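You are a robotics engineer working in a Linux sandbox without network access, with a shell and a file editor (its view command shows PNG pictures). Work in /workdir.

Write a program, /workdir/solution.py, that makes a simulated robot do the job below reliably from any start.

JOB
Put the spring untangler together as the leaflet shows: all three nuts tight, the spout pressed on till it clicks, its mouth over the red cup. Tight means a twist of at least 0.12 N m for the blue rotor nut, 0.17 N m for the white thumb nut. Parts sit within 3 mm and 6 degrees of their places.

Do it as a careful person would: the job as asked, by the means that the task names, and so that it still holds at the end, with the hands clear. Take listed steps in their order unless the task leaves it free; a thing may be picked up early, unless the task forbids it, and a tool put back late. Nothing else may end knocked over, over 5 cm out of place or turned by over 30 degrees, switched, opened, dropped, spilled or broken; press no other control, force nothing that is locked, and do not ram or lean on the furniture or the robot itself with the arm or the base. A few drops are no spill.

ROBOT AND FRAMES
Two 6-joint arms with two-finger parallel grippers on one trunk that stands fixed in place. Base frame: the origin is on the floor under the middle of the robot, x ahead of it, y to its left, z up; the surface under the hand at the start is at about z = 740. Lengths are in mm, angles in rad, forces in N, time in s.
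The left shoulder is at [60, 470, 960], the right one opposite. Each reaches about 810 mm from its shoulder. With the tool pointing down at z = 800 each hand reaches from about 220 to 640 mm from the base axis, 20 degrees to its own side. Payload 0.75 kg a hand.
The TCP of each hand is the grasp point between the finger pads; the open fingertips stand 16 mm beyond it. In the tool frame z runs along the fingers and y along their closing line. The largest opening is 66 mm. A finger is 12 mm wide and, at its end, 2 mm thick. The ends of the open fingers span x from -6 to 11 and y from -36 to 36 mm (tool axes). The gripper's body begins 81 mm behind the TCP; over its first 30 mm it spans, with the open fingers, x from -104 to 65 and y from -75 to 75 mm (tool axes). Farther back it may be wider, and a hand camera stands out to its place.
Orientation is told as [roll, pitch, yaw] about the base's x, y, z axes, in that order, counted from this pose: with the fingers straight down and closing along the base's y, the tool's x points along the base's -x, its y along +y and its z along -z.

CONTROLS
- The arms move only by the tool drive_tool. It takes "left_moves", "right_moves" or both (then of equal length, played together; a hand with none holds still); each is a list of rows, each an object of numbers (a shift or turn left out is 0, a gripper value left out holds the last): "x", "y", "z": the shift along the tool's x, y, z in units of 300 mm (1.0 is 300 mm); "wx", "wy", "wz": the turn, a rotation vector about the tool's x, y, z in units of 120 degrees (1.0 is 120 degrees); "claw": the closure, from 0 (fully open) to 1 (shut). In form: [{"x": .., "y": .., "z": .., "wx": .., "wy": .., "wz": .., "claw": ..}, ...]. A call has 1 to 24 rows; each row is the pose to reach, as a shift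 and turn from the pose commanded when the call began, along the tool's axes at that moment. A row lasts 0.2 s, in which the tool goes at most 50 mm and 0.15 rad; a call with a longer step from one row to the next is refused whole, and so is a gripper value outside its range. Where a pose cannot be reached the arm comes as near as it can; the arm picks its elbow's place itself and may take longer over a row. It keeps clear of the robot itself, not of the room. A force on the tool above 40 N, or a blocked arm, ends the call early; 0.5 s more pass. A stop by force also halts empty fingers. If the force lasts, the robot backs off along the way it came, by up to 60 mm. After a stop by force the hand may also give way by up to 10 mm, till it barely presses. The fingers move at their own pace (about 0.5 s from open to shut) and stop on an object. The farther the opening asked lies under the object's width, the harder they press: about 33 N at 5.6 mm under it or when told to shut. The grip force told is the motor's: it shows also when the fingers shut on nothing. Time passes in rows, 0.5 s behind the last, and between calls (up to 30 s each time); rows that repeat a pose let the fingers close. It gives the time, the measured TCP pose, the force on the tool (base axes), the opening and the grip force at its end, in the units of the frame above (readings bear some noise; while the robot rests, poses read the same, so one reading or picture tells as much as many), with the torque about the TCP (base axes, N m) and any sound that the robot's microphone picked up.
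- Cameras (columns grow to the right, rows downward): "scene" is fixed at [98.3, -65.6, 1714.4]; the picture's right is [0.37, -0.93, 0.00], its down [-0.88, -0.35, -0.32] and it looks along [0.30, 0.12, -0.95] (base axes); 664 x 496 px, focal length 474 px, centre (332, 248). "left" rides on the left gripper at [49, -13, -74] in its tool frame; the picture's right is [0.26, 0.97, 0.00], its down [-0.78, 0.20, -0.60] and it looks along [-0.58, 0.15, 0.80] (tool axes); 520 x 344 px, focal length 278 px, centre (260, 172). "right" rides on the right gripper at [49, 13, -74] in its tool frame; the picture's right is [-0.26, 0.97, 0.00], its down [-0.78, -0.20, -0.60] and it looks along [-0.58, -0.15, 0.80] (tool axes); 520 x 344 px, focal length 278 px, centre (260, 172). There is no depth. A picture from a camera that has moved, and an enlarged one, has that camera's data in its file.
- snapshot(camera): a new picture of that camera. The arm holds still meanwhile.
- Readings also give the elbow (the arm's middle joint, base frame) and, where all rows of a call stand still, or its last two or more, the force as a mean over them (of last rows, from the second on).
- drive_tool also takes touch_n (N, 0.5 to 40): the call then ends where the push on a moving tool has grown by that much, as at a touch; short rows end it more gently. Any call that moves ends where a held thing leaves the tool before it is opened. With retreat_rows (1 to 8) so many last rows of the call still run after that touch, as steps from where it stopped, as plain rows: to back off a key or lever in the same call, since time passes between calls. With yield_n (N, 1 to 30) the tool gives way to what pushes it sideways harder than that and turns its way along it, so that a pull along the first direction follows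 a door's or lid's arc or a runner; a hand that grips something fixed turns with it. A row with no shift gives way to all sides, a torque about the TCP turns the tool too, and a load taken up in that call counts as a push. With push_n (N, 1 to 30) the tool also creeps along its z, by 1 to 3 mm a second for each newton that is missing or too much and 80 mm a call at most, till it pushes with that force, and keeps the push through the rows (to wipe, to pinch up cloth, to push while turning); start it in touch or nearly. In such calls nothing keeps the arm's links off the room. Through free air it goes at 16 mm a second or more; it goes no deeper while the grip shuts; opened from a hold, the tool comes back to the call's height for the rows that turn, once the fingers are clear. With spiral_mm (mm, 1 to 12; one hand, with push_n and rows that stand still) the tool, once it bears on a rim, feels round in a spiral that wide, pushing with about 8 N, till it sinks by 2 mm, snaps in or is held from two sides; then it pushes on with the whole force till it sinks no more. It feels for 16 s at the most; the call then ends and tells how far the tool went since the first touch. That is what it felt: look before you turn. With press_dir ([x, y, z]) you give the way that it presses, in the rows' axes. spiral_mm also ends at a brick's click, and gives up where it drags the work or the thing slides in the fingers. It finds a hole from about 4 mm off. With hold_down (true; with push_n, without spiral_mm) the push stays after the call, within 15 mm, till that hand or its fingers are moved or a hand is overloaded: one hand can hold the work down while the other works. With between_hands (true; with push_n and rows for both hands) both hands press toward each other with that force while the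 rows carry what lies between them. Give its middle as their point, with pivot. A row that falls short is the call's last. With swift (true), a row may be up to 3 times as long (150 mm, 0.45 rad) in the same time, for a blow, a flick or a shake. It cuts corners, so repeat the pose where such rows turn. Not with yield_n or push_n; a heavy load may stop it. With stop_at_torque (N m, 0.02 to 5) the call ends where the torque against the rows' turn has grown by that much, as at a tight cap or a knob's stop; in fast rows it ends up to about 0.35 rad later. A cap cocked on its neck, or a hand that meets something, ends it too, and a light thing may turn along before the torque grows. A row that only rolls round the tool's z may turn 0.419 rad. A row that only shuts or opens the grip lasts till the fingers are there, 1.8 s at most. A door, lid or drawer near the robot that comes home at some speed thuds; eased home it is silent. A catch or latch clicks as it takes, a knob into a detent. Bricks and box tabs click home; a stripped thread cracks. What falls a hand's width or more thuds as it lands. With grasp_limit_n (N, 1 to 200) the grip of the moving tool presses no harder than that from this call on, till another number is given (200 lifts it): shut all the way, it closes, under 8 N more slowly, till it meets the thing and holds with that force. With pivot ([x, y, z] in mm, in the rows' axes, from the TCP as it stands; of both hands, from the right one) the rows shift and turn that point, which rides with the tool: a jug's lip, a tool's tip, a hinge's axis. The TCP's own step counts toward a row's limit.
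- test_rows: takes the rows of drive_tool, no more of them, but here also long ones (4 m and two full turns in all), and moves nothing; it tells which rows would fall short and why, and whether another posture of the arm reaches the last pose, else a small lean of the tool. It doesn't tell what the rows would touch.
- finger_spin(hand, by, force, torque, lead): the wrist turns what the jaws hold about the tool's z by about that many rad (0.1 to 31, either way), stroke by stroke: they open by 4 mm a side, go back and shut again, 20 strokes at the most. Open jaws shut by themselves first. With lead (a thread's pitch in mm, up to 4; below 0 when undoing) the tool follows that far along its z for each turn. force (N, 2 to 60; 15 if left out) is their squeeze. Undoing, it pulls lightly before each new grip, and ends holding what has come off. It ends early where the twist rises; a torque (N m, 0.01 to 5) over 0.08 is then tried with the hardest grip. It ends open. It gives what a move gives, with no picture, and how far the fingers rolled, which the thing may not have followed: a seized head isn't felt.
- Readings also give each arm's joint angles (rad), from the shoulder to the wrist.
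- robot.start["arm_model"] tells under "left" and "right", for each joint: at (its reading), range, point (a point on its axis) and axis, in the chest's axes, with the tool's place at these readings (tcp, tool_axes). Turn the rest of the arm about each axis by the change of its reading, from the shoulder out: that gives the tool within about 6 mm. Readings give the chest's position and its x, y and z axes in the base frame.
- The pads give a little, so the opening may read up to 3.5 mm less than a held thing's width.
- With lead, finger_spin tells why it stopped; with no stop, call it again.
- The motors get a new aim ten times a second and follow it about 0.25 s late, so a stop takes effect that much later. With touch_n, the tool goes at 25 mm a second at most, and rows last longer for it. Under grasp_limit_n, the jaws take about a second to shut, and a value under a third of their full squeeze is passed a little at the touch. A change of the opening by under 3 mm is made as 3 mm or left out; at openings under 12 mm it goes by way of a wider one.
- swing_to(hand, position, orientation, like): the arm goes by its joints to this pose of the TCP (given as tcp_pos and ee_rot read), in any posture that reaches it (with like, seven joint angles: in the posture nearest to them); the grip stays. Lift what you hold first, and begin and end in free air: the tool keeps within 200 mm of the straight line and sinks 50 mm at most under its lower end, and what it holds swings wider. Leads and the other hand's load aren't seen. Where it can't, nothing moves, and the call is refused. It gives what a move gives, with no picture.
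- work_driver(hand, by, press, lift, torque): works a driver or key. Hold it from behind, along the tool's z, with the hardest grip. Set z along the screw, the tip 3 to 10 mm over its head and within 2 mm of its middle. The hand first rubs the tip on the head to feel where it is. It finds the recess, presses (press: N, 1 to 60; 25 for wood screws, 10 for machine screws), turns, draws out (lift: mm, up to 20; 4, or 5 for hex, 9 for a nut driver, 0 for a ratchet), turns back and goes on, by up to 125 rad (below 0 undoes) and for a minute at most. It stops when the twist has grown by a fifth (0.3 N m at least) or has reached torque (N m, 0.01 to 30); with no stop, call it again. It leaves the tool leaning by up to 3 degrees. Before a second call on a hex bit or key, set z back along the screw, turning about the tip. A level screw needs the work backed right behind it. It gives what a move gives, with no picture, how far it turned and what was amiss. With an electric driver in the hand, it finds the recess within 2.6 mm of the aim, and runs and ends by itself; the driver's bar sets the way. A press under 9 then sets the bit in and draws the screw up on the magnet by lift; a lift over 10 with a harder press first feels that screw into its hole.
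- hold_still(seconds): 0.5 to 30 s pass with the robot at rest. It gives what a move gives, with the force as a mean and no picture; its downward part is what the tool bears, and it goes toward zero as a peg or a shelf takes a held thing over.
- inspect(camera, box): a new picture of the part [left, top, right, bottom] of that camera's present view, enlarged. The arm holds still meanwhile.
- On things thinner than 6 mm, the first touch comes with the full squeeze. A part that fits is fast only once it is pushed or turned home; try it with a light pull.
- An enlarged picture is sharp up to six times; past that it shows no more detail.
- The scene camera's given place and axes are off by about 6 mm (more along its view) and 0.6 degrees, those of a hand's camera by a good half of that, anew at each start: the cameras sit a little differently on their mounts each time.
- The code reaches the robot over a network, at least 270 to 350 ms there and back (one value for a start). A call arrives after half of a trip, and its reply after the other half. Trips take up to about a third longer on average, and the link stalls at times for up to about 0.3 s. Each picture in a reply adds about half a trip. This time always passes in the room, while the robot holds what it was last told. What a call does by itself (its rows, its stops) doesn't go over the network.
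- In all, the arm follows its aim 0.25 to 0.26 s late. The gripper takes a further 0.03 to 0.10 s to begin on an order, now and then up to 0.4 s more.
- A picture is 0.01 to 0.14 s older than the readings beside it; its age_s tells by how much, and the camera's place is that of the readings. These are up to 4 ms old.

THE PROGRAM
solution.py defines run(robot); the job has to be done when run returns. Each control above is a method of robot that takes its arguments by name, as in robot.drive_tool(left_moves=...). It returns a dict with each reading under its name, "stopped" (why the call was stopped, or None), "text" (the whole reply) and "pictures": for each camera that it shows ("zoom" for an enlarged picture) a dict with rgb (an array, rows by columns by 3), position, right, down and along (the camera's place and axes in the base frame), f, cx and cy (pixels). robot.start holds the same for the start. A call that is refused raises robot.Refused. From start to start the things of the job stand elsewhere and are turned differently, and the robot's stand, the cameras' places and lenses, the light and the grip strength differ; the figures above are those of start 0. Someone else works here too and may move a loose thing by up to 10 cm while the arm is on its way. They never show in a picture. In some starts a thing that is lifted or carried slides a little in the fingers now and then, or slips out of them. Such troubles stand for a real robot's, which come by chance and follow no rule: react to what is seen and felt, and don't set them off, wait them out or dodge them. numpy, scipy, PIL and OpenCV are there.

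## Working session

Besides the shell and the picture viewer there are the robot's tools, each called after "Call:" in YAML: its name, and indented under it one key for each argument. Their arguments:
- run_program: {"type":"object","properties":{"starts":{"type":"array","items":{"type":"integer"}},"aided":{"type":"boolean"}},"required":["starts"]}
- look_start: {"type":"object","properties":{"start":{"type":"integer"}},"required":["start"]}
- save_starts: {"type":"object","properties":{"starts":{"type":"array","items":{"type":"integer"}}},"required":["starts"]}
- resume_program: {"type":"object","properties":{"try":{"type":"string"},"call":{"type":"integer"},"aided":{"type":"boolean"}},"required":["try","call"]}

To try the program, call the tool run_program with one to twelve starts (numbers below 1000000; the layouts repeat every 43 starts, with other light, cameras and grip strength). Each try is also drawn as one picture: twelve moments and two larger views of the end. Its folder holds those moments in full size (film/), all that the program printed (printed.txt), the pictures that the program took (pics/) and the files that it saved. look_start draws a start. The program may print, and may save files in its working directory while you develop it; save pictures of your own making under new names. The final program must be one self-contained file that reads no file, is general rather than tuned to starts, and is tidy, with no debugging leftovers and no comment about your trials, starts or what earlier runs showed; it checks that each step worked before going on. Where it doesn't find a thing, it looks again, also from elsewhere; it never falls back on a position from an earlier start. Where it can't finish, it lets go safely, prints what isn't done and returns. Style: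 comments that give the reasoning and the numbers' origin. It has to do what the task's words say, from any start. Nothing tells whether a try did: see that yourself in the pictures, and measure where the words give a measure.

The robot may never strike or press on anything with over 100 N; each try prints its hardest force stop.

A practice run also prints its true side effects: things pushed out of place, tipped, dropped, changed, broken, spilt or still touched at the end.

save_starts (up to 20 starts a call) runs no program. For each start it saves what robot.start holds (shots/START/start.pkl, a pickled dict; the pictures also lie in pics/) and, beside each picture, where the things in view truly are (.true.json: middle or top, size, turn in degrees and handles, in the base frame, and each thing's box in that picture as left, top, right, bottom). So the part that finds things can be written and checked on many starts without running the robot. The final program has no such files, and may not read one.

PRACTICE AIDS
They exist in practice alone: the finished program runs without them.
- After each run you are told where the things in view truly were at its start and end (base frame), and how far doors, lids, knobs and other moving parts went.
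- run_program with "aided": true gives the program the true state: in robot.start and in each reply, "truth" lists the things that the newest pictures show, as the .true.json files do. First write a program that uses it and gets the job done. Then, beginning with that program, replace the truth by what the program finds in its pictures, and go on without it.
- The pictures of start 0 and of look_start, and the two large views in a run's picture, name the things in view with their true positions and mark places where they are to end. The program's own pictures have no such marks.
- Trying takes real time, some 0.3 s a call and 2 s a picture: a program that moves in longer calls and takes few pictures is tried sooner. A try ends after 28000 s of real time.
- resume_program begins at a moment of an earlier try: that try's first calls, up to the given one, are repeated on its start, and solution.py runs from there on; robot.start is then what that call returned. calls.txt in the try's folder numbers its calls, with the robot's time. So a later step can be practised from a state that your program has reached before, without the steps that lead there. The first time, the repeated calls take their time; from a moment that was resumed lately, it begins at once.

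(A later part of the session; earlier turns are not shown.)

```bash
cd /workdir && cat src/00*.py src/10_geom.py src/20_shapes.py src/25_parts.py
```

```text
"""Puts the spring untangler together with two soft, inexact arms.

Order, from the leaflet: base, rotor, blue nut, drum, lid, two white nuts, cup, spout, funnel.

The arms' readings are off by degrees and their joints stick, so every part has a measured edge
model that is fitted to the pictures: on the table to grasp it, in the fingers to know how it is
held, and on the base to know where the hand truly is. Lengths are in mm, angles in rad, and a
pose is a 4 x 4 matrix.
"""
from functools import lru_cache
from itertools import product

import cv2
import numpy as np
from scipy import ndimage
from scipy.optimize import least_squares
from scipy.spatial import ConvexHull, cKDTree
from scipy.spatial.transform import Rotation

PI, DEG = np.pi, np.pi / 180
UP = np.array([0.0, 0.0, 1.0])
TABLE = 740.0
HANDS = ("left", "right")


class Trouble(Exception):
    """A step can't be carried out as things stand."""


# --------------------------------------------------------------------------------------- poses

def turn(vector):
    return Rotation.from_rotvec(vector).as_matrix()


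def turn_of(R):
    return Rotation.from_matrix(R[:3, :3]).as_rotvec()


def rx(a):
    c, s = np.cos(a), np.sin(a)
    return np.array([[1, 0, 0], [0, c, -s], [0, s, c]])


def ry(a):
    c, s = np.cos(a), np.sin(a)
    return np.array([[c, 0, s], [0, 1, 0], [-s, 0, c]])


def rz(a):
    c, s = np.cos(a), np.sin(a)
    return np.array([[c, -s, 0], [s, c, 0], [0, 0, 1]])


def pose(p=(0, 0, 0), R=None):
    T = np.eye(4)
    T[:3, 3] = p
    if R is not None:
        T[:3, :3] = R
    return T


def inv(T):
    return pose(-T[:3, :3].T @ T[:3, 3], T[:3, :3].T)


def apply(T, points):
    return np.asarray(points, float) @ T[:3, :3].T + T[:3, 3]


def nudge(x):
    """The pose of a six-vector: shift, then rotation vector."""
    return pose(x[:3], turn(x[3:]))


def gap(A, B):
    """The six-vector that leads from A to B, in A's axes."""
    D = inv(A) @ B
    return np.r_[D[:3, 3], turn_of(D)]


def adjoint(T):
    """Takes a six-vector in T's own axes to the axes that T is given in."""
    R, A = T[:3, :3], np.zeros((6, 6))
    A[:3, :3] = A[3:, 3:] = R
    A[:3, 3:] = np.cross(T[:3, 3], R.T).T
    return A


def spread(shift, degrees):
    """Covariance of a six-vector from its standard deviations."""
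    return np.diag(np.r_[np.ones(3) * shift, np.ones(3) * degrees * DEG] ** 2)


def flat(x, y, yaw=0.0, z=TABLE):
    return pose((x, y, z), rz(yaw))


def yaw_of(T):
    return np.arctan2(T[1, 0], T[0, 0])


def tilt_of(T):
    return np.arccos(np.clip(T[2, 2], -1, 1))


def wrap(a):
    return (a + PI) % (2 * PI) - PI


def norm(v):
    return float(np.linalg.norm(v))


def unit(v):
    return np.asarray(v, float) / norm(v)


def blend(A, B, t):
    x = gap(A, B)
    return A @ nudge(t * x)


# ---------------------------------------------------------------------------------- kinematics

# Link lengths and the upper arm's crank, from the joint points of robot.start["arm_model"].
UPPER_ARM, FOREARM, HAND, CRANK = 305.9, 300.0, 200.0, 0.1974
SHOULDER = {"left": np.array([60.0, 470.0, 960.0]), "right": np.array([60.0, -470.0, 960.0])}
MIRROR = {"left": -1, "right": 1}
JOINT_LOW = np.array([-3.05, -1.81, 0.22, -3.05, -1.83, -3.05])
JOINT_HIGH = np.array([3.05, 1.22, 3.10, 3.05, 2.19, 3.05])
DOWN = np.diag([-1.0, 1.0, -1.0])


def forward(hand, q):
    s = MIRROR[hand]
    waist = rz(s * q[0])
    fore = waist @ ry(q[1] + q[2])
    R = fore @ rz(s * q[3]) @ ry(q[4]) @ rz(s * q[5])
    upper = waist @ ry(q[1] + CRANK)
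    return pose(SHOULDER[hand] + UPPER_ARM * upper[:, 2] + FOREARM * fore[:, 2] + HAND * R[:, 2], R)


def backward(hand, T, like=None):
    """Joint angles with the elbow up, nearest to `like`; None where the arm is too short."""
    s = MIRROR[hand]
    w = T[:3, 3] - HAND * T[:3, 2] - SHOULDER[hand]
    d = norm(w)
    if not 100 < d < UPPER_ARM + FOREARM - 0.01:
        return None
    heading = np.arctan2(w[1], w[0])
    inner = np.arccos((UPPER_ARM ** 2 + d * d - FOREARM ** 2) / (2 * UPPER_ARM * d))
    q1 = np.arctan2(np.hypot(w[0], w[1]), w[2]) - inner - CRANK
    q2 = np.arccos((d * d - UPPER_ARM ** 2 - FOREARM ** 2) / (2 * UPPER_ARM * FOREARM)) + CRANK
    M = (rz(heading) @ ry(q1 + q2)).T @ T[:3, :3]
    q3, q4 = np.arctan2(M[1, 2], M[0, 2]), np.arccos(np.clip(M[2, 2], -1, 1))
    q5 = np.arctan2(M[2, 1], -M[2, 0])
    if abs(wrap(s * q3 - (0 if like is None else like[3]))) > PI / 2:
        q3, q4, q5 = wrap(q3 + PI), -q4, wrap(q5 + PI)
    q = np.array([s * heading, q1, q2, s * q3, q4, s * q5])
    if like is not None:
        q[5] = like[5] + wrap(q[5] - like[5])
    return q


def jacobian(hand, q):
    """Shift of the TCP and turn of the tool, in base axes, for each joint."""
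    s = MIRROR[hand]
    T, waist = forward(hand, q), rz(s * q[0])
    fore = waist @ ry(q[1] + q[2])
    elbow = SHOULDER[hand] + UPPER_ARM * (waist @ ry(q[1] + CRANK))[:, 2]
    wrist = T[:3, 3] - HAND * T[:3, 2]
    axes = np.array([s * UP, waist[:, 1], waist[:, 1], s * fore[:, 2],
                     (fore @ rz(s * q[3]))[:, 1], s * T[:3, 2]])
    points = np.array([SHOULDER[hand], SHOULDER[hand], elbow, wrist, wrist, wrist])
    return np.vstack([np.cross(axes, T[:3, 3] - points).T, axes.T])


def camera_mount(hand):
    """The hand camera's nominal pose in the tool frame, as the task gives it."""
    s = MIRROR[hand]
    axes = np.array([[-0.2567 * s, 0.9665, 0], [-0.7752, -0.2060 * s, -0.5972],
                     [-0.5772, -0.1532 * s, 0.8021]])
    return pose((48.9, 12.6 * s, -74.1), Rotation.from_matrix(axes.T).as_matrix())


# -------------------------------------------------------------------------------------- shapes

class Shape:
    """A rigid thing: the edges that a picture shows of it, coloured spots, and its solid."""

    def __init__(self):
        self.points, self.tangents = np.zeros((0, 3)), np.zeros((0, 3))
        self.spots, self.spot_normals, self.colours = np.zeros((0, 3)), np.zeros((0, 3)), []
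        self.limbs, self.pipes = [], []               # outlines that depend on the viewpoint
        self.cones, self.blocks, self.balls = [], [], []

    def edge(self, points, tangents):
        self.points = np.vstack([self.points, points])
        self.tangents = np.vstack([self.tangents, tangents])

    def circle(self, x, y, z, r, first=0.0, last=2 * PI, step=2.0):
        n = max(int(r * (last - first) / step), int(2.5 * (last - first)))
        a = first + (np.arange(n) + 0.5) / n * (last - first)
        self.edge(np.c_[x + r * np.cos(a), y + r * np.sin(a), z + 0 * a],
                  np.c_[-np.sin(a), np.cos(a), 0 * a])

    def line(self, a, b, step=2.5):
        a, b = np.array(a, float), np.array(b, float)
        n = max(2, int(norm(b - a) / step))
        t = (np.arange(n)[:, None] + 1) / (n + 1)
        self.edge(a + t * (b - a), np.tile(unit(b - a), (n, 1)))

    def cone(self, x, y, z0, z1, r0, r1=None, outline=True, solid=True):
        cone = (x, y, z0, z1, r0, r0 if r1 is None else r1)
        if outline:
            self.limbs.append(cone)
        if solid:
            self.cones.append(cone)

    def hull(self, corners):
        hull = ConvexHull(corners)
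        planes = np.unique(hull.equations.round(5), axis=0)
        self.blocks.append((planes[:, :3], -planes[:, 3], hull.points[hull.simplices]))

    def block(self, low, high):
        self.hull(list(product(*zip(low, high))))

    def paint(self, colour, spots, normals=UP):
        spots = np.array(spots, float)
        self.spots = np.vstack([self.spots, spots])
        self.spot_normals = np.vstack([self.spot_normals, np.broadcast_to(normals, spots.shape)])
        self.colours += [colour] * len(spots)

    def paint_ring(self, colour, x, y, z, r, n, facing=(0, 1)):
        """Spots on a circle; `facing` is their normal's outward and upward part."""
        a = (np.arange(n) + 0.5) * 2 * PI / n
        out = np.c_[np.cos(a), np.sin(a), 0 * a]
        self.paint(colour, [x, y, z] + r * out, facing[0] * out + facing[1] * UP)

    def edges(self, eye):
        """Edge points and their tangents as seen from `eye`, hidden ones included."""
        P, T = [self.points], [self.tangents]
        for x, y, z0, z1, r0, r1 in self.limbs:
            e = eye - [x, y, z0]
            cosine = (r0 + (r1 - r0) / (z1 - z0) * e[2]) / max(np.hypot(e[0], e[1]), 1e-6)
            if abs(cosine) > 0.95:
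                continue
            n = max(2, int(np.hypot(z1 - z0, r1 - r0) / 2.5))
            t = (np.arange(n)[:, None] + 1) / (n + 1)
            for side in (1, -1):
                a = np.arctan2(e[1], e[0]) + side * np.arccos(cosine)
                out = np.array([np.cos(a), np.sin(a), 0])
                low, high = [x, y, z0] + r0 * out, [x, y, z1] + r1 * out
                P.append(low + t * (high - low))
                T.append(np.tile(unit(high - low), (n, 1)))
        for middle, along, r in self.pipes:
            v = eye - middle
            v -= along * (v * along).sum(1, keepdims=True)
            d = np.maximum(np.linalg.norm(v, axis=1, keepdims=True), r)
            for side in (1, -1):
                P.append(middle + r / d * (r / d * v
                                           + side * np.sqrt(1 - (r / d) ** 2) * np.cross(along, v)))
                T.append(along)
        return np.vstack(P), np.vstack(T)

    def hides(self, P, eye, grow=-0.3):
        """Which of the points the solid, grown by `grow`, covers as seen from `eye`."""
        D = eye - P
        hidden = np.zeros(len(P), bool)
        for normals, limits, _ in self.blocks:
            room, rate = limits + grow - P @ normals.T, D @ normals.T
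            t = room / np.where(abs(rate) < 1e-9, 1e-9, rate)
            hidden |= (np.where(rate <= -1e-9, t, 0).max(1).clip(0)
                       < np.where(rate > -1e-9, t, 1).min(1).clip(None, 1))
        for centre, r in self.balls:
            t = (((centre - P) * D).sum(1) / (D * D).sum(1)).clip(0, 1)
            hidden |= np.linalg.norm(centre - P - t[:, None] * D, axis=1) < r + grow
        rise = np.where(abs(D[:, 2]) < 1e-9, 1e-9, D[:, 2])
        for x, y, z0, z1, r0, r1 in self.cones:
            a, b = (z0 - grow - P[:, 2]) / rise, (z1 + grow - P[:, 2]) / rise
            low, high = np.minimum(a, b).clip(0), np.maximum(a, b).clip(None, 1)
            slope = (r1 - r0) / (z1 - z0)
            r, dr, off = r0 + grow + slope * (P[:, 2] - z0), slope * rise, P[:, :2] - [x, y]
            A = (D[:, :2] ** 2).sum(1) - dr * dr
            B, C = (off * D[:, :2]).sum(1) - r * dr, (off * off).sum(1) - r * r
            nearest = np.clip(-B / np.maximum(A, 1e-9), low, np.maximum(low, high))
            hidden |= (low < high) & (np.min([A * t * t + 2 * B * t + C
                                              for t in (low, nearest, high)], axis=0) < 0)
        return hidden

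    def skin(self, step=3.0):
        """Points all over the solid's surface, for keeping clear of it."""
        out = []
        for x, y, z0, z1, r0, r1 in self.cones or self.limbs:
            rings = [(z0 + t * (z1 - z0), r0 + t * (r1 - r0))
                     for t in np.linspace(0, 1, int((z1 - z0) / step) + 2)]
            if self.cones:
                rings += [(z1, r) for r in np.arange(0, r1, step)]
            for z, r in rings:
                a = np.linspace(0, 2 * PI, int(2 * PI * r / step) + 4)
                out.append(np.c_[x + r * np.cos(a), y + r * np.sin(a), z + 0 * a])
        for a, b, c in (triangle for *_, triangles in self.blocks for triangle in triangles):
            for t in np.linspace(0, 1, int(max(norm(b - a), norm(c - a)) / step) + 2):
                out.append(np.linspace(a + t * (b - a), a + t * (c - a),
                                       int(t * norm(c - b) / step) + 2))
        ways = np.array([unit(v) for v in np.mgrid[-1:2, -1:2, -1:2].reshape(3, -1).T if v.any()])
        out = np.vstack(out + [centre + r * ways for centre, r in self.balls])
        return out[np.unique((out / (0.7 * step)).round(), axis=0, return_index=True)[1]]


# All sizes below were measured by fitting these same edges to close-ups from many sides. A part's
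# origin is the middle of its underside, and z points up as it sits in the finished untangler.
RING_TOP, DISC_TOP, COLLAR_TOP, SHAFT_TIP, ROD_TIP = 72.0, 76.2, 80.2, 109.6, 166.0
ROD_Y, DISH_X, DISH_FLOOR, DISH_TOP = 52.0, 92.0, 72.0, 78.0
ROTOR_HEIGHT, DRUM_HEIGHT, LID_THICK = 16.0, 70.0, 8.0
SOCKET_X, SOCKET_TOP, SPIGOT_X, SPIGOT_TOP = -18.0, 22.0, 24.0, 20.0
SPOUT_RISE, SPOUT_SPAN, SPOUT_COLLAR = 33.0, 67.0, 15.7
PLATE = np.array([(-58, -62), (126, -62), (126, 62), (-58, 62)], float)


def base_shape():
    """Origin on the table under the shaft; x points to the cup's dish."""
    s = Shape()
    for a, b in zip(PLATE, np.roll(PLATE, 1, 0)):
        s.line((*a, 10), (*b, 10), step=4)
    s.block((-58, -62, 0), (126, 62, 10))
    s.paint("grey", [(x, y, 10) for x in range(-48, 120, 24) for y in (-52, -26, 26, 52)])
    s.cone(0, 0, 10, 66, 41.9)                                                     # motor
    s.circle(0, 0, 11, 41.8, step=4)
    s.paint_ring("blue", 0, 0, 22, 41.7, 16, (1, 0))
    s.cone(0, 0, 66, RING_TOP, 47, outline=False)
    s.circle(0, 0, 66, 47, step=4)
    s.circle(0, 0, RING_TOP, 47, step=3)
    s.cone(0, 0, 70, DISC_TOP, 36, outline=False)
    s.circle(0, 0, DISC_TOP, 36, step=3)
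    s.paint_ring("grey", 0, 0, DISC_TOP, 26, 12)
    s.block((-10, -61, 65), (10, 61, 71.4))                                        # the rods' ears
    for side in (1, -1):
        corners = [(x, side * y, 71.4) for x, y in ((-10, 47), (-10, 61), (10, 61), (10, 47))]
        for a, b in zip(corners, corners[1:]):
            s.line(a, b)
        s.cone(0, side * ROD_Y, RING_TOP, ROD_TIP - 1, 2.8)
        s.circle(0, side * ROD_Y, ROD_TIP, 2)
    s.cone(0, 0, 75, COLLAR_TOP, 7, outline=False)                                 # shaft
    s.circle(0, 0, COLLAR_TOP, 7)
    s.cone(0, 0, COLLAR_TOP, 95.4, 3.9)
    s.cone(0, 0, 95.4, SHAFT_TIP - 1, 2.8)
    s.circle(0, 0, SHAFT_TIP, 2)
    s.cone(DISH_X, 0, 10, 66, 11.9)                                                # dish
    s.cone(DISH_X, 0, 66, DISH_TOP, 28.5)
    s.circle(DISH_X, 0, 66, 28.5, step=3)
    s.circle(DISH_X, 0, DISH_TOP + 0.4, 28.5, step=3)
    s.circle(DISH_X, 0, DISH_TOP - 0.4, 24.7, step=3)
    s.paint_ring("grey", DISH_X, 0, DISH_TOP, 14, 6)
    return s


def rotor_shape():
    s = Shape()
    s.cone(0, 0, 0, 4, 29, outline=False)
    s.circle(0, 0, 4, 29)
    s.cone(0, 0, 4, ROTOR_HEIGHT, 9)
    s.circle(0, 0, ROTOR_HEIGHT, 9, step=1)
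    s.circle(0, 0, ROTOR_HEIGHT, 4.15, step=1)
    s.block((-28, -1.5, 0), (28, 1.5, 14))
    s.block((-1.5, -28, 0), (1.5, 28, 14))
    for k in range(4):
        for side in (1.5, -1.5):
            s.line(rz(k * PI / 2) @ (10, side, 14), rz(k * PI / 2) @ (28, side, 14))
    s.paint_ring("orange", 0, 0, 4, 24, 16)
    s.paint_ring("orange", 0, 0, ROTOR_HEIGHT, 6.5, 6)
    return s


def nut_shape(colour, r, height, boss):
    s = Shape()
    s.cone(0, 0, 0, 5.6, boss, outline=False)
    s.cone(0, 0, 5.6, height, r)
    s.circle(0, 0, height, r, step=1)
    s.circle(0, 0, 5.6, r)
    s.circle(0, 0, height, 3.05, step=0.6)
    s.paint_ring(colour, 0, 0, height, r - 2.5, 12)
    s.paint_ring(colour, 0, 0, height, 5.5, 6)
    s.paint_ring(colour, 0, 0, 10, r, 10, (1, 0))
    s.paint("dark", [(0, 0, height)])
    return s


def drum_shape():
    s = Shape()
    s.cone(0, 0, 0, DRUM_HEIGHT, 40, solid=False)              # one sees through it
    for z in (0, DRUM_HEIGHT):
        s.circle(0, 0, z, 40, step=2.5)
    s.circle(0, 0, DRUM_HEIGHT, 37, step=2.5)
    for z in (15, 35, 55):
        s.paint_ring("glass", 0, 0, z, 40, 14, (1, 0))
    return s


def lid_shape():
    """The spigot for the spout lies toward +x, the funnel's socket toward -x."""
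    s, big, small = Shape(), 43.0, 9.1
    a = np.arcsin((big - small) / ROD_Y)
    for half in (0, PI):
        s.circle(0, 0, LID_THICK, big, half - a, half + a)
        s.circle(0, ROD_Y * np.cos(half), LID_THICK, small, half + a, half + PI - a)
        s.circle(0, ROD_Y * np.cos(half), LID_THICK, 3.85, step=0.8)
        for side in (1, -1):
            s.line(rz(half) @ (side * big * np.cos(a), big * np.sin(a), LID_THICK),
                   rz(half) @ (side * small * np.cos(a), ROD_Y + small * np.sin(a), LID_THICK))
    for t in np.linspace(-1, 1, 17):
        s.cone(0, t * ROD_Y, 0, LID_THICK, big - (big - small) * abs(t), outline=False)
    s.cone(SOCKET_X, 0, LID_THICK, SOCKET_TOP, 12.4, outline=False)
    s.circle(SOCKET_X, 0, SOCKET_TOP, 12.4)
    s.circle(SOCKET_X, 0, SOCKET_TOP, 9.35)
    s.cone(SPIGOT_X, 0, LID_THICK, SPIGOT_TOP - 1, 7.9)
    s.circle(SPIGOT_X, 0, SPIGOT_TOP, 7.0, step=1)
    s.circle(SPIGOT_X, 0, SPIGOT_TOP, 4.75, step=1)
    s.paint("dark", [(x * k, y, LID_THICK) for k in (1, -1) for x, y in
                     ((3, 0), (36, 12), (36, -12), (24, 28), (24, -28), (8, 24), (8, -24),
                      (10, 44), (10, -44))])
    s.paint_ring("grey", SPIGOT_X, 0, SPIGOT_TOP, 6.2, 6)
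    return s


def cup_shape():
    s = Shape()
    s.cone(0, 0, 0, 48, 24)
    s.circle(0, 0, 48, 24, step=1.5)
    s.circle(0, 0, 48, 21.8, step=1.5)
    s.circle(0, 0, 0, 24)
    s.paint_ring("red", 0, 0, 48, 19, 12)
    for z in (8, 36):
        s.paint_ring("red", 0, 0, z, 24, 12, (1, 0))
    return s


def funnel_shape():
    s = Shape()
    s.cone(0, 0, 0, 13, 8)
    s.cone(0, 0, 13, 42, 9, 28)
    s.cone(0, 0, 42, 52, 28)
    s.circle(0, 0, 52, 28, step=1.5)
    s.circle(0, 0, 52, 25.8, step=1.5)
    s.circle(0, 0, 42, 28)
    s.paint_ring("yellow", 0, 0, 52, 23, 14)
    s.paint_ring("yellow", 0, 0, 52, 12, 6)
    for z, r in ((6, 8), (20, 13.6), (34, 22.8), (46, 28)):
        s.paint_ring("yellow", 0, 0, z, r, 10, (1, 0))
    return s


def spout_shape():
    """Origin in the mouth of the collar that goes on the lid; x points to the outlet."""
    s, r, inner, outer, mouth = Shape(), 7.9, 10.0, 16.0, -8.0
    path = [((0, 0, z), UP) for z in np.linspace(SPOUT_COLLAR + 1.5, SPOUT_RISE - inner, 3)]
    path += [((inner * (1 - np.cos(a)), 0, SPOUT_RISE - inner * (1 - np.sin(a))),
              (np.sin(a), 0, np.cos(a))) for a in np.linspace(0, PI / 2, 9)[1:-1]]
    path += [((x, 0, SPOUT_RISE), (1, 0, 0)) for x in np.linspace(inner, SPOUT_SPAN - outer, 18)]
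    path += [((SPOUT_SPAN - outer * (1 - np.sin(a)), 0, SPOUT_RISE - outer * (1 - np.cos(a))),
              (np.cos(a), 0, -np.sin(a))) for a in np.linspace(0, PI / 2, 11)[1:-1]]
    middle, along = (np.array(v, float) for v in zip(*path))
    s.pipes.append((middle, along, r))
    s.balls += [(centre, r - 0.2) for centre in middle]
    s.cone(0, 0, 0, SPOUT_COLLAR, 11)
    s.cone(SPOUT_SPAN, 0, mouth, SPOUT_RISE - outer, r)
    s.circle(0, 0, 0, 11, step=1.5)
    s.circle(0, 0, SPOUT_COLLAR, 11, step=1.5)
    s.circle(SPOUT_SPAN, 0, mouth, r, step=1.5)
    inside = [*middle[::2], *[(SPOUT_SPAN, 0, z) for z in (-3, 2, 7, 12)],
              *[(x, 0, z) for x in (-6, 0, 6) for z in (4, 11)]]
    s.paint("white", inside, (0, 0, 0))                       # no normal: seen from any side
    return s


def board_shape():
    """The wooden peg board: no part of the job, but parts may lie on or against it."""
    s, corners = Shape(), np.array([(-49, -62), (49, -62), (49, 62), (-49, 62)])
    for a, b in zip(corners, np.roll(corners, 1, 0)):
        s.line((*a, 12), (*b, 12), step=4)
    s.block((-49, -62, 0), (49, 62, 12))
    for x, y, low, top, r in ((-10, 28, 12, 25.5, 4), (-33.5, -40, 12, 26, 12),
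                              (-33.5, -40, 26, 38, 7.5), (33.5, -40, 12, 18, 10.5)):
        s.cone(x, y, low, top, r)
        s.circle(x, y, top, r, step=1.5)
    s.paint("wood", [(x, y, 12) for x in range(-40, 41, 20) for y in range(-52, 53, 26)])
    return s


SHAPES = {"board": board_shape(), "base": base_shape(), "rotor": rotor_shape(), "drum": drum_shape(), "lid": lid_shape(),
          "blue nut": nut_shape("blue", 11.5, 14, 7.2), "white nut": nut_shape("white", 12.2, 15, 7.6),
          "cup": cup_shape(), "funnel": funnel_shape(), "spout": spout_shape()}


@lru_cache(maxsize=None)
def skin(name):
    if name == "drum":                                # its edge model has no solid
        return np.vstack([SHAPES[name].skin(2.5) * (k, k, 1) for k in (1, 37 / 40)])
    return SHAPES[name].skin(2.5)


FINGER_TIP, PAD_X, WIDEST = 16.0, 3.4, 66.0


@lru_cache(maxsize=None)
def fingers_shape(opening):
    """Both fingers in the tool frame: wedges whose middle lies PAD_X off the wrist's axis."""
    s = Shape()
    for side in (1, -1):
        def corner(back, across, outer):
            half, y = ((5.0 + 0.21 * back, min(1.8 + 0.43 * back, 26)) if outer
                       else (4.6 + 0.35 * back, 0.095 * back))
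            return PAD_X + across * min(half, 28), side * (opening / 2 + y), FINGER_TIP - back
        s.hull([corner(*c) for c in product((0, 56, 67, 92), (1, -1), (0, 1))])
        s.line(corner(0.1, 1, 0), corner(0.4, -1, 0), step=1.5)
        s.line(corner(1, 1, 1), corner(33, 1, 1), step=1.5)
        s.line(corner(1, -1, 0), corner(30, -1, 0), step=1.5)
    return s


def hand_shape():
    """The gripper behind the fingers: rail, camera, the block opposite it, and the wrist."""
    s = Shape()
    s.block((-25, -76, -112), (28, 76, -76))
    s.block((25, -28, -105), (66, 28, -67))
    s.block((-114, -28, -150), (-25, 28, -100))
    s.block((-40, -42, -240), (40, 42, -112))
    return s


# ------------------------------------------------------------------------------ parts and holds

class Hold:
    """A way to grip a part: the tool's pose in the part's frame, and the width between the pads."""

    def __init__(self, contact, closing, approach, width, beyond=6.0, pad=PAD_X, fits=True, cost=0.0):
        R = np.array([np.cross(closing, approach), closing, approach]).T
        self.G = pose(contact - R @ (pad, 0, FINGER_TIP - beyond), R)
        self.width, self.fits, self.cost = width, fits, cost          # fits: good for assembling
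        self.opening = min(width + 13, WIDEST)


def fan(contact, closing, approach, width, leans, both=False, **details):
    """Holds that lean about the closing line, so that the pads stay flat on the part."""
    closings = [np.array(closing, float)] + both * [-np.array(closing, float)]
    return [Hold(np.array(contact, float), c, turn(np.multiply(closing, lean * DEG)) @ approach,
                 width, **details) for c in closings for lean in leans]


def make_holds():
    x, y, down = np.eye(3)[0], np.eye(3)[1], -UP
    upright = (0, 15, -15, 30, -30, 42, -42, 52, -52)
    fallen = (70, -70, 90, -90, 110, -110, 135, -135, 160, -160, 180)
    holds = {
        "rotor": fan((20, 0, 11.5), y, down, 3, upright[:5], True, beyond=5),
        "drum": fan((0, 38.5, 62), y, down, 3, upright, True, beyond=7),
        "lid": [h for a in np.arange(12) * PI / 6
                for h in fan((SOCKET_X, 0, 17), rz(a) @ y, down, 24.8, upright[:7], beyond=5.5)],
        "cup": fan((0, 0, 36), y, down, 48, upright),
        "funnel": fan((0, 0, 47), y, down, 56, upright),
        "spout": fan((3, 0, 23.5), y, down, 15.8, (0, 12, -12), True),
        "base": [h for a in np.arange(24) * PI / 12
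                 for h in fan((DISH_X, 0, 72), rz(a) @ y, down, 57, upright)]}
    for side in (1, -1):
        holds["base"] += fan((0, side * 56, 69), side * x, down, 20, (-22, -32, -42), True, cost=1)
        for along in (30, 38, 46):
            holds["spout"] += fan((along, 0, SPOUT_RISE), UP, side * y, 15.8, upright, True,
                                  beyond=4.5, fits=False)
    for name, width in (("blue nut", 23), ("white nut", 24.4)):
        # To be spun, a nut has to sit on the wrist's axis.
        holds[name] = fan((0, 0, 10), y, down, width, (0,), pad=0)
        holds[name] += fan((0, 0, 10), y, down, width, upright[1:] + fallen, fits=False)
    return holds


HOLDS = make_holds()
ROUND = [pose(R=rz(a)) for a in np.arange(24) * PI / 12]
# Turns about its own axis that leave a part looking the same.
SAME = {"rotor": ROUND[::6], "lid": ROUND[:1], "spout": ROUND[:1], "base": ROUND[:1]}


class Part:
    """`place` is its pose on the base, `entry` how far above that it meets what it goes on."""

    def __init__(self, name, place=(0, 0, 0), entry=0.0):
        self.name, self.shape = name, SHAPES[name]
        self.place, self.entry = pose(place), entry
        self.T, self.fitted = None, False             # T: where it lies; None while not known
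        self.hold = None                              # the last one it was taken with
        self.same = SAME.get(name, ROUND)
        self.turns = ROUND if name == "rotor" else self.same          # that it may be fitted with


def make_parts():
    """In the leaflet's order."""
    hub, lid = COLLAR_TOP + ROTOR_HEIGHT, RING_TOP + DRUM_HEIGHT
    top = lid + LID_THICK
    return [Part("rotor", (0, 0, COLLAR_TOP), SHAFT_TIP - COLLAR_TOP),
            Part("blue nut", (0, 0, hub), SHAFT_TIP - hub),
            Part("drum", (0, 0, RING_TOP), DISC_TOP - RING_TOP),
            Part("lid", (0, 0, lid), ROD_TIP - lid),
            Part("white nut", (0, ROD_Y, top), ROD_TIP - top),
            Part("white nut", (0, -ROD_Y, top), ROD_TIP - top),
            Part("cup", (DISH_X, 0, DISH_FLOOR), DISH_TOP - DISH_FLOOR),
            Part("spout", (SPIGOT_X, 0, top), SPIGOT_TOP - LID_THICK),
            Part("funnel", (SOCKET_X, 0, top), SOCKET_TOP - LID_THICK)]


# Thin plastic is held gently, in N.
GRIP_LIMIT = {"cup": 12, "funnel": 12}


def laid(name, R):
    """The pose in which a thing in this attitude touches the table, centred on the origin."""
    points = skin(name) @ R[:3, :3].T
    low, high = points.min(0), points.max(0)
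    return pose(-np.r_[(low + high)[:2] / 2, low[2]], R[:3, :3])


def make_rests():
    """The attitudes in which each thing can lie on the table, the usual one first."""
    side, over = ry(PI / 2), rx(PI)
    # On its side the funnel rests on its band and the tip of its stem, the spout on its collar.
    rests = {"blue nut": [side, over], "white nut": [side, over], "cup": [side, over],
             "rotor": [over], "lid": [over], "drum": [side], "base": [], "board": [],
             "funnel": [ry(np.arctan2(42, 20)), over]}
    rests = {name: [np.eye(3)] + more for name, more in rests.items()}
    rests["spout"] = [ry(2.5 * DEG) @ rx(side * 90 * DEG) for side in (1, -1)]
    return {name: [laid(name, R) for R in rests[name]] for name in rests}


RESTS = make_rests()


def levelled(name, T):
    """T set exactly to a resting attitude, if it is within 4 degrees of one."""
    middle = skin(name).mean(0)
    for rest in RESTS[name] if name != "spout" else []:
        up = T[:3, :3] @ rest[2, :3]
        if name not in SAME:                          # a round thing rests at any turn
            up = T[:3, :3] @ np.r_[unit(T[2, :2] + 1e-9) * norm(rest[2, :2]), rest[2, 2]]
        if up[2] > np.cos(4 * DEG):
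            R = turn(np.cross(up, UP)) @ T[:3, :3]
            return pose(apply(T, middle) - R @ middle, R)
    return T


def spinless(part, cov):
    """Takes the freedom to turn about its own axis from a round thing: no picture shows it."""
    if part.name in SAME:
        return cov
    keep = np.diag([1, 1, 1, 1, 1, 0.0])
    return keep @ cov @ keep + spread(0.01, 0.01)


def resting(part, T, shift):
    """Uncertainty of a thing that lies on the table and may be `shift` mm off."""
    middle = pose(apply(T, skin(part.name).mean(0)))
    tilt = 1 + shift if part.name == "spout" else 0.5
    height = 0.5 + 0.5 * shift if part.name == "spout" else 0.8
    return spinless(part, seen_from(middle, T, (shift, shift, height), (tilt, tilt, 1.5 * shift)))


def convincing(name, found):
    return found.count >= 20 and found.edges > 0.45 and (found.paint > 0.45 or name == "drum")cat: 'src/00*.py': No such file or directory
```

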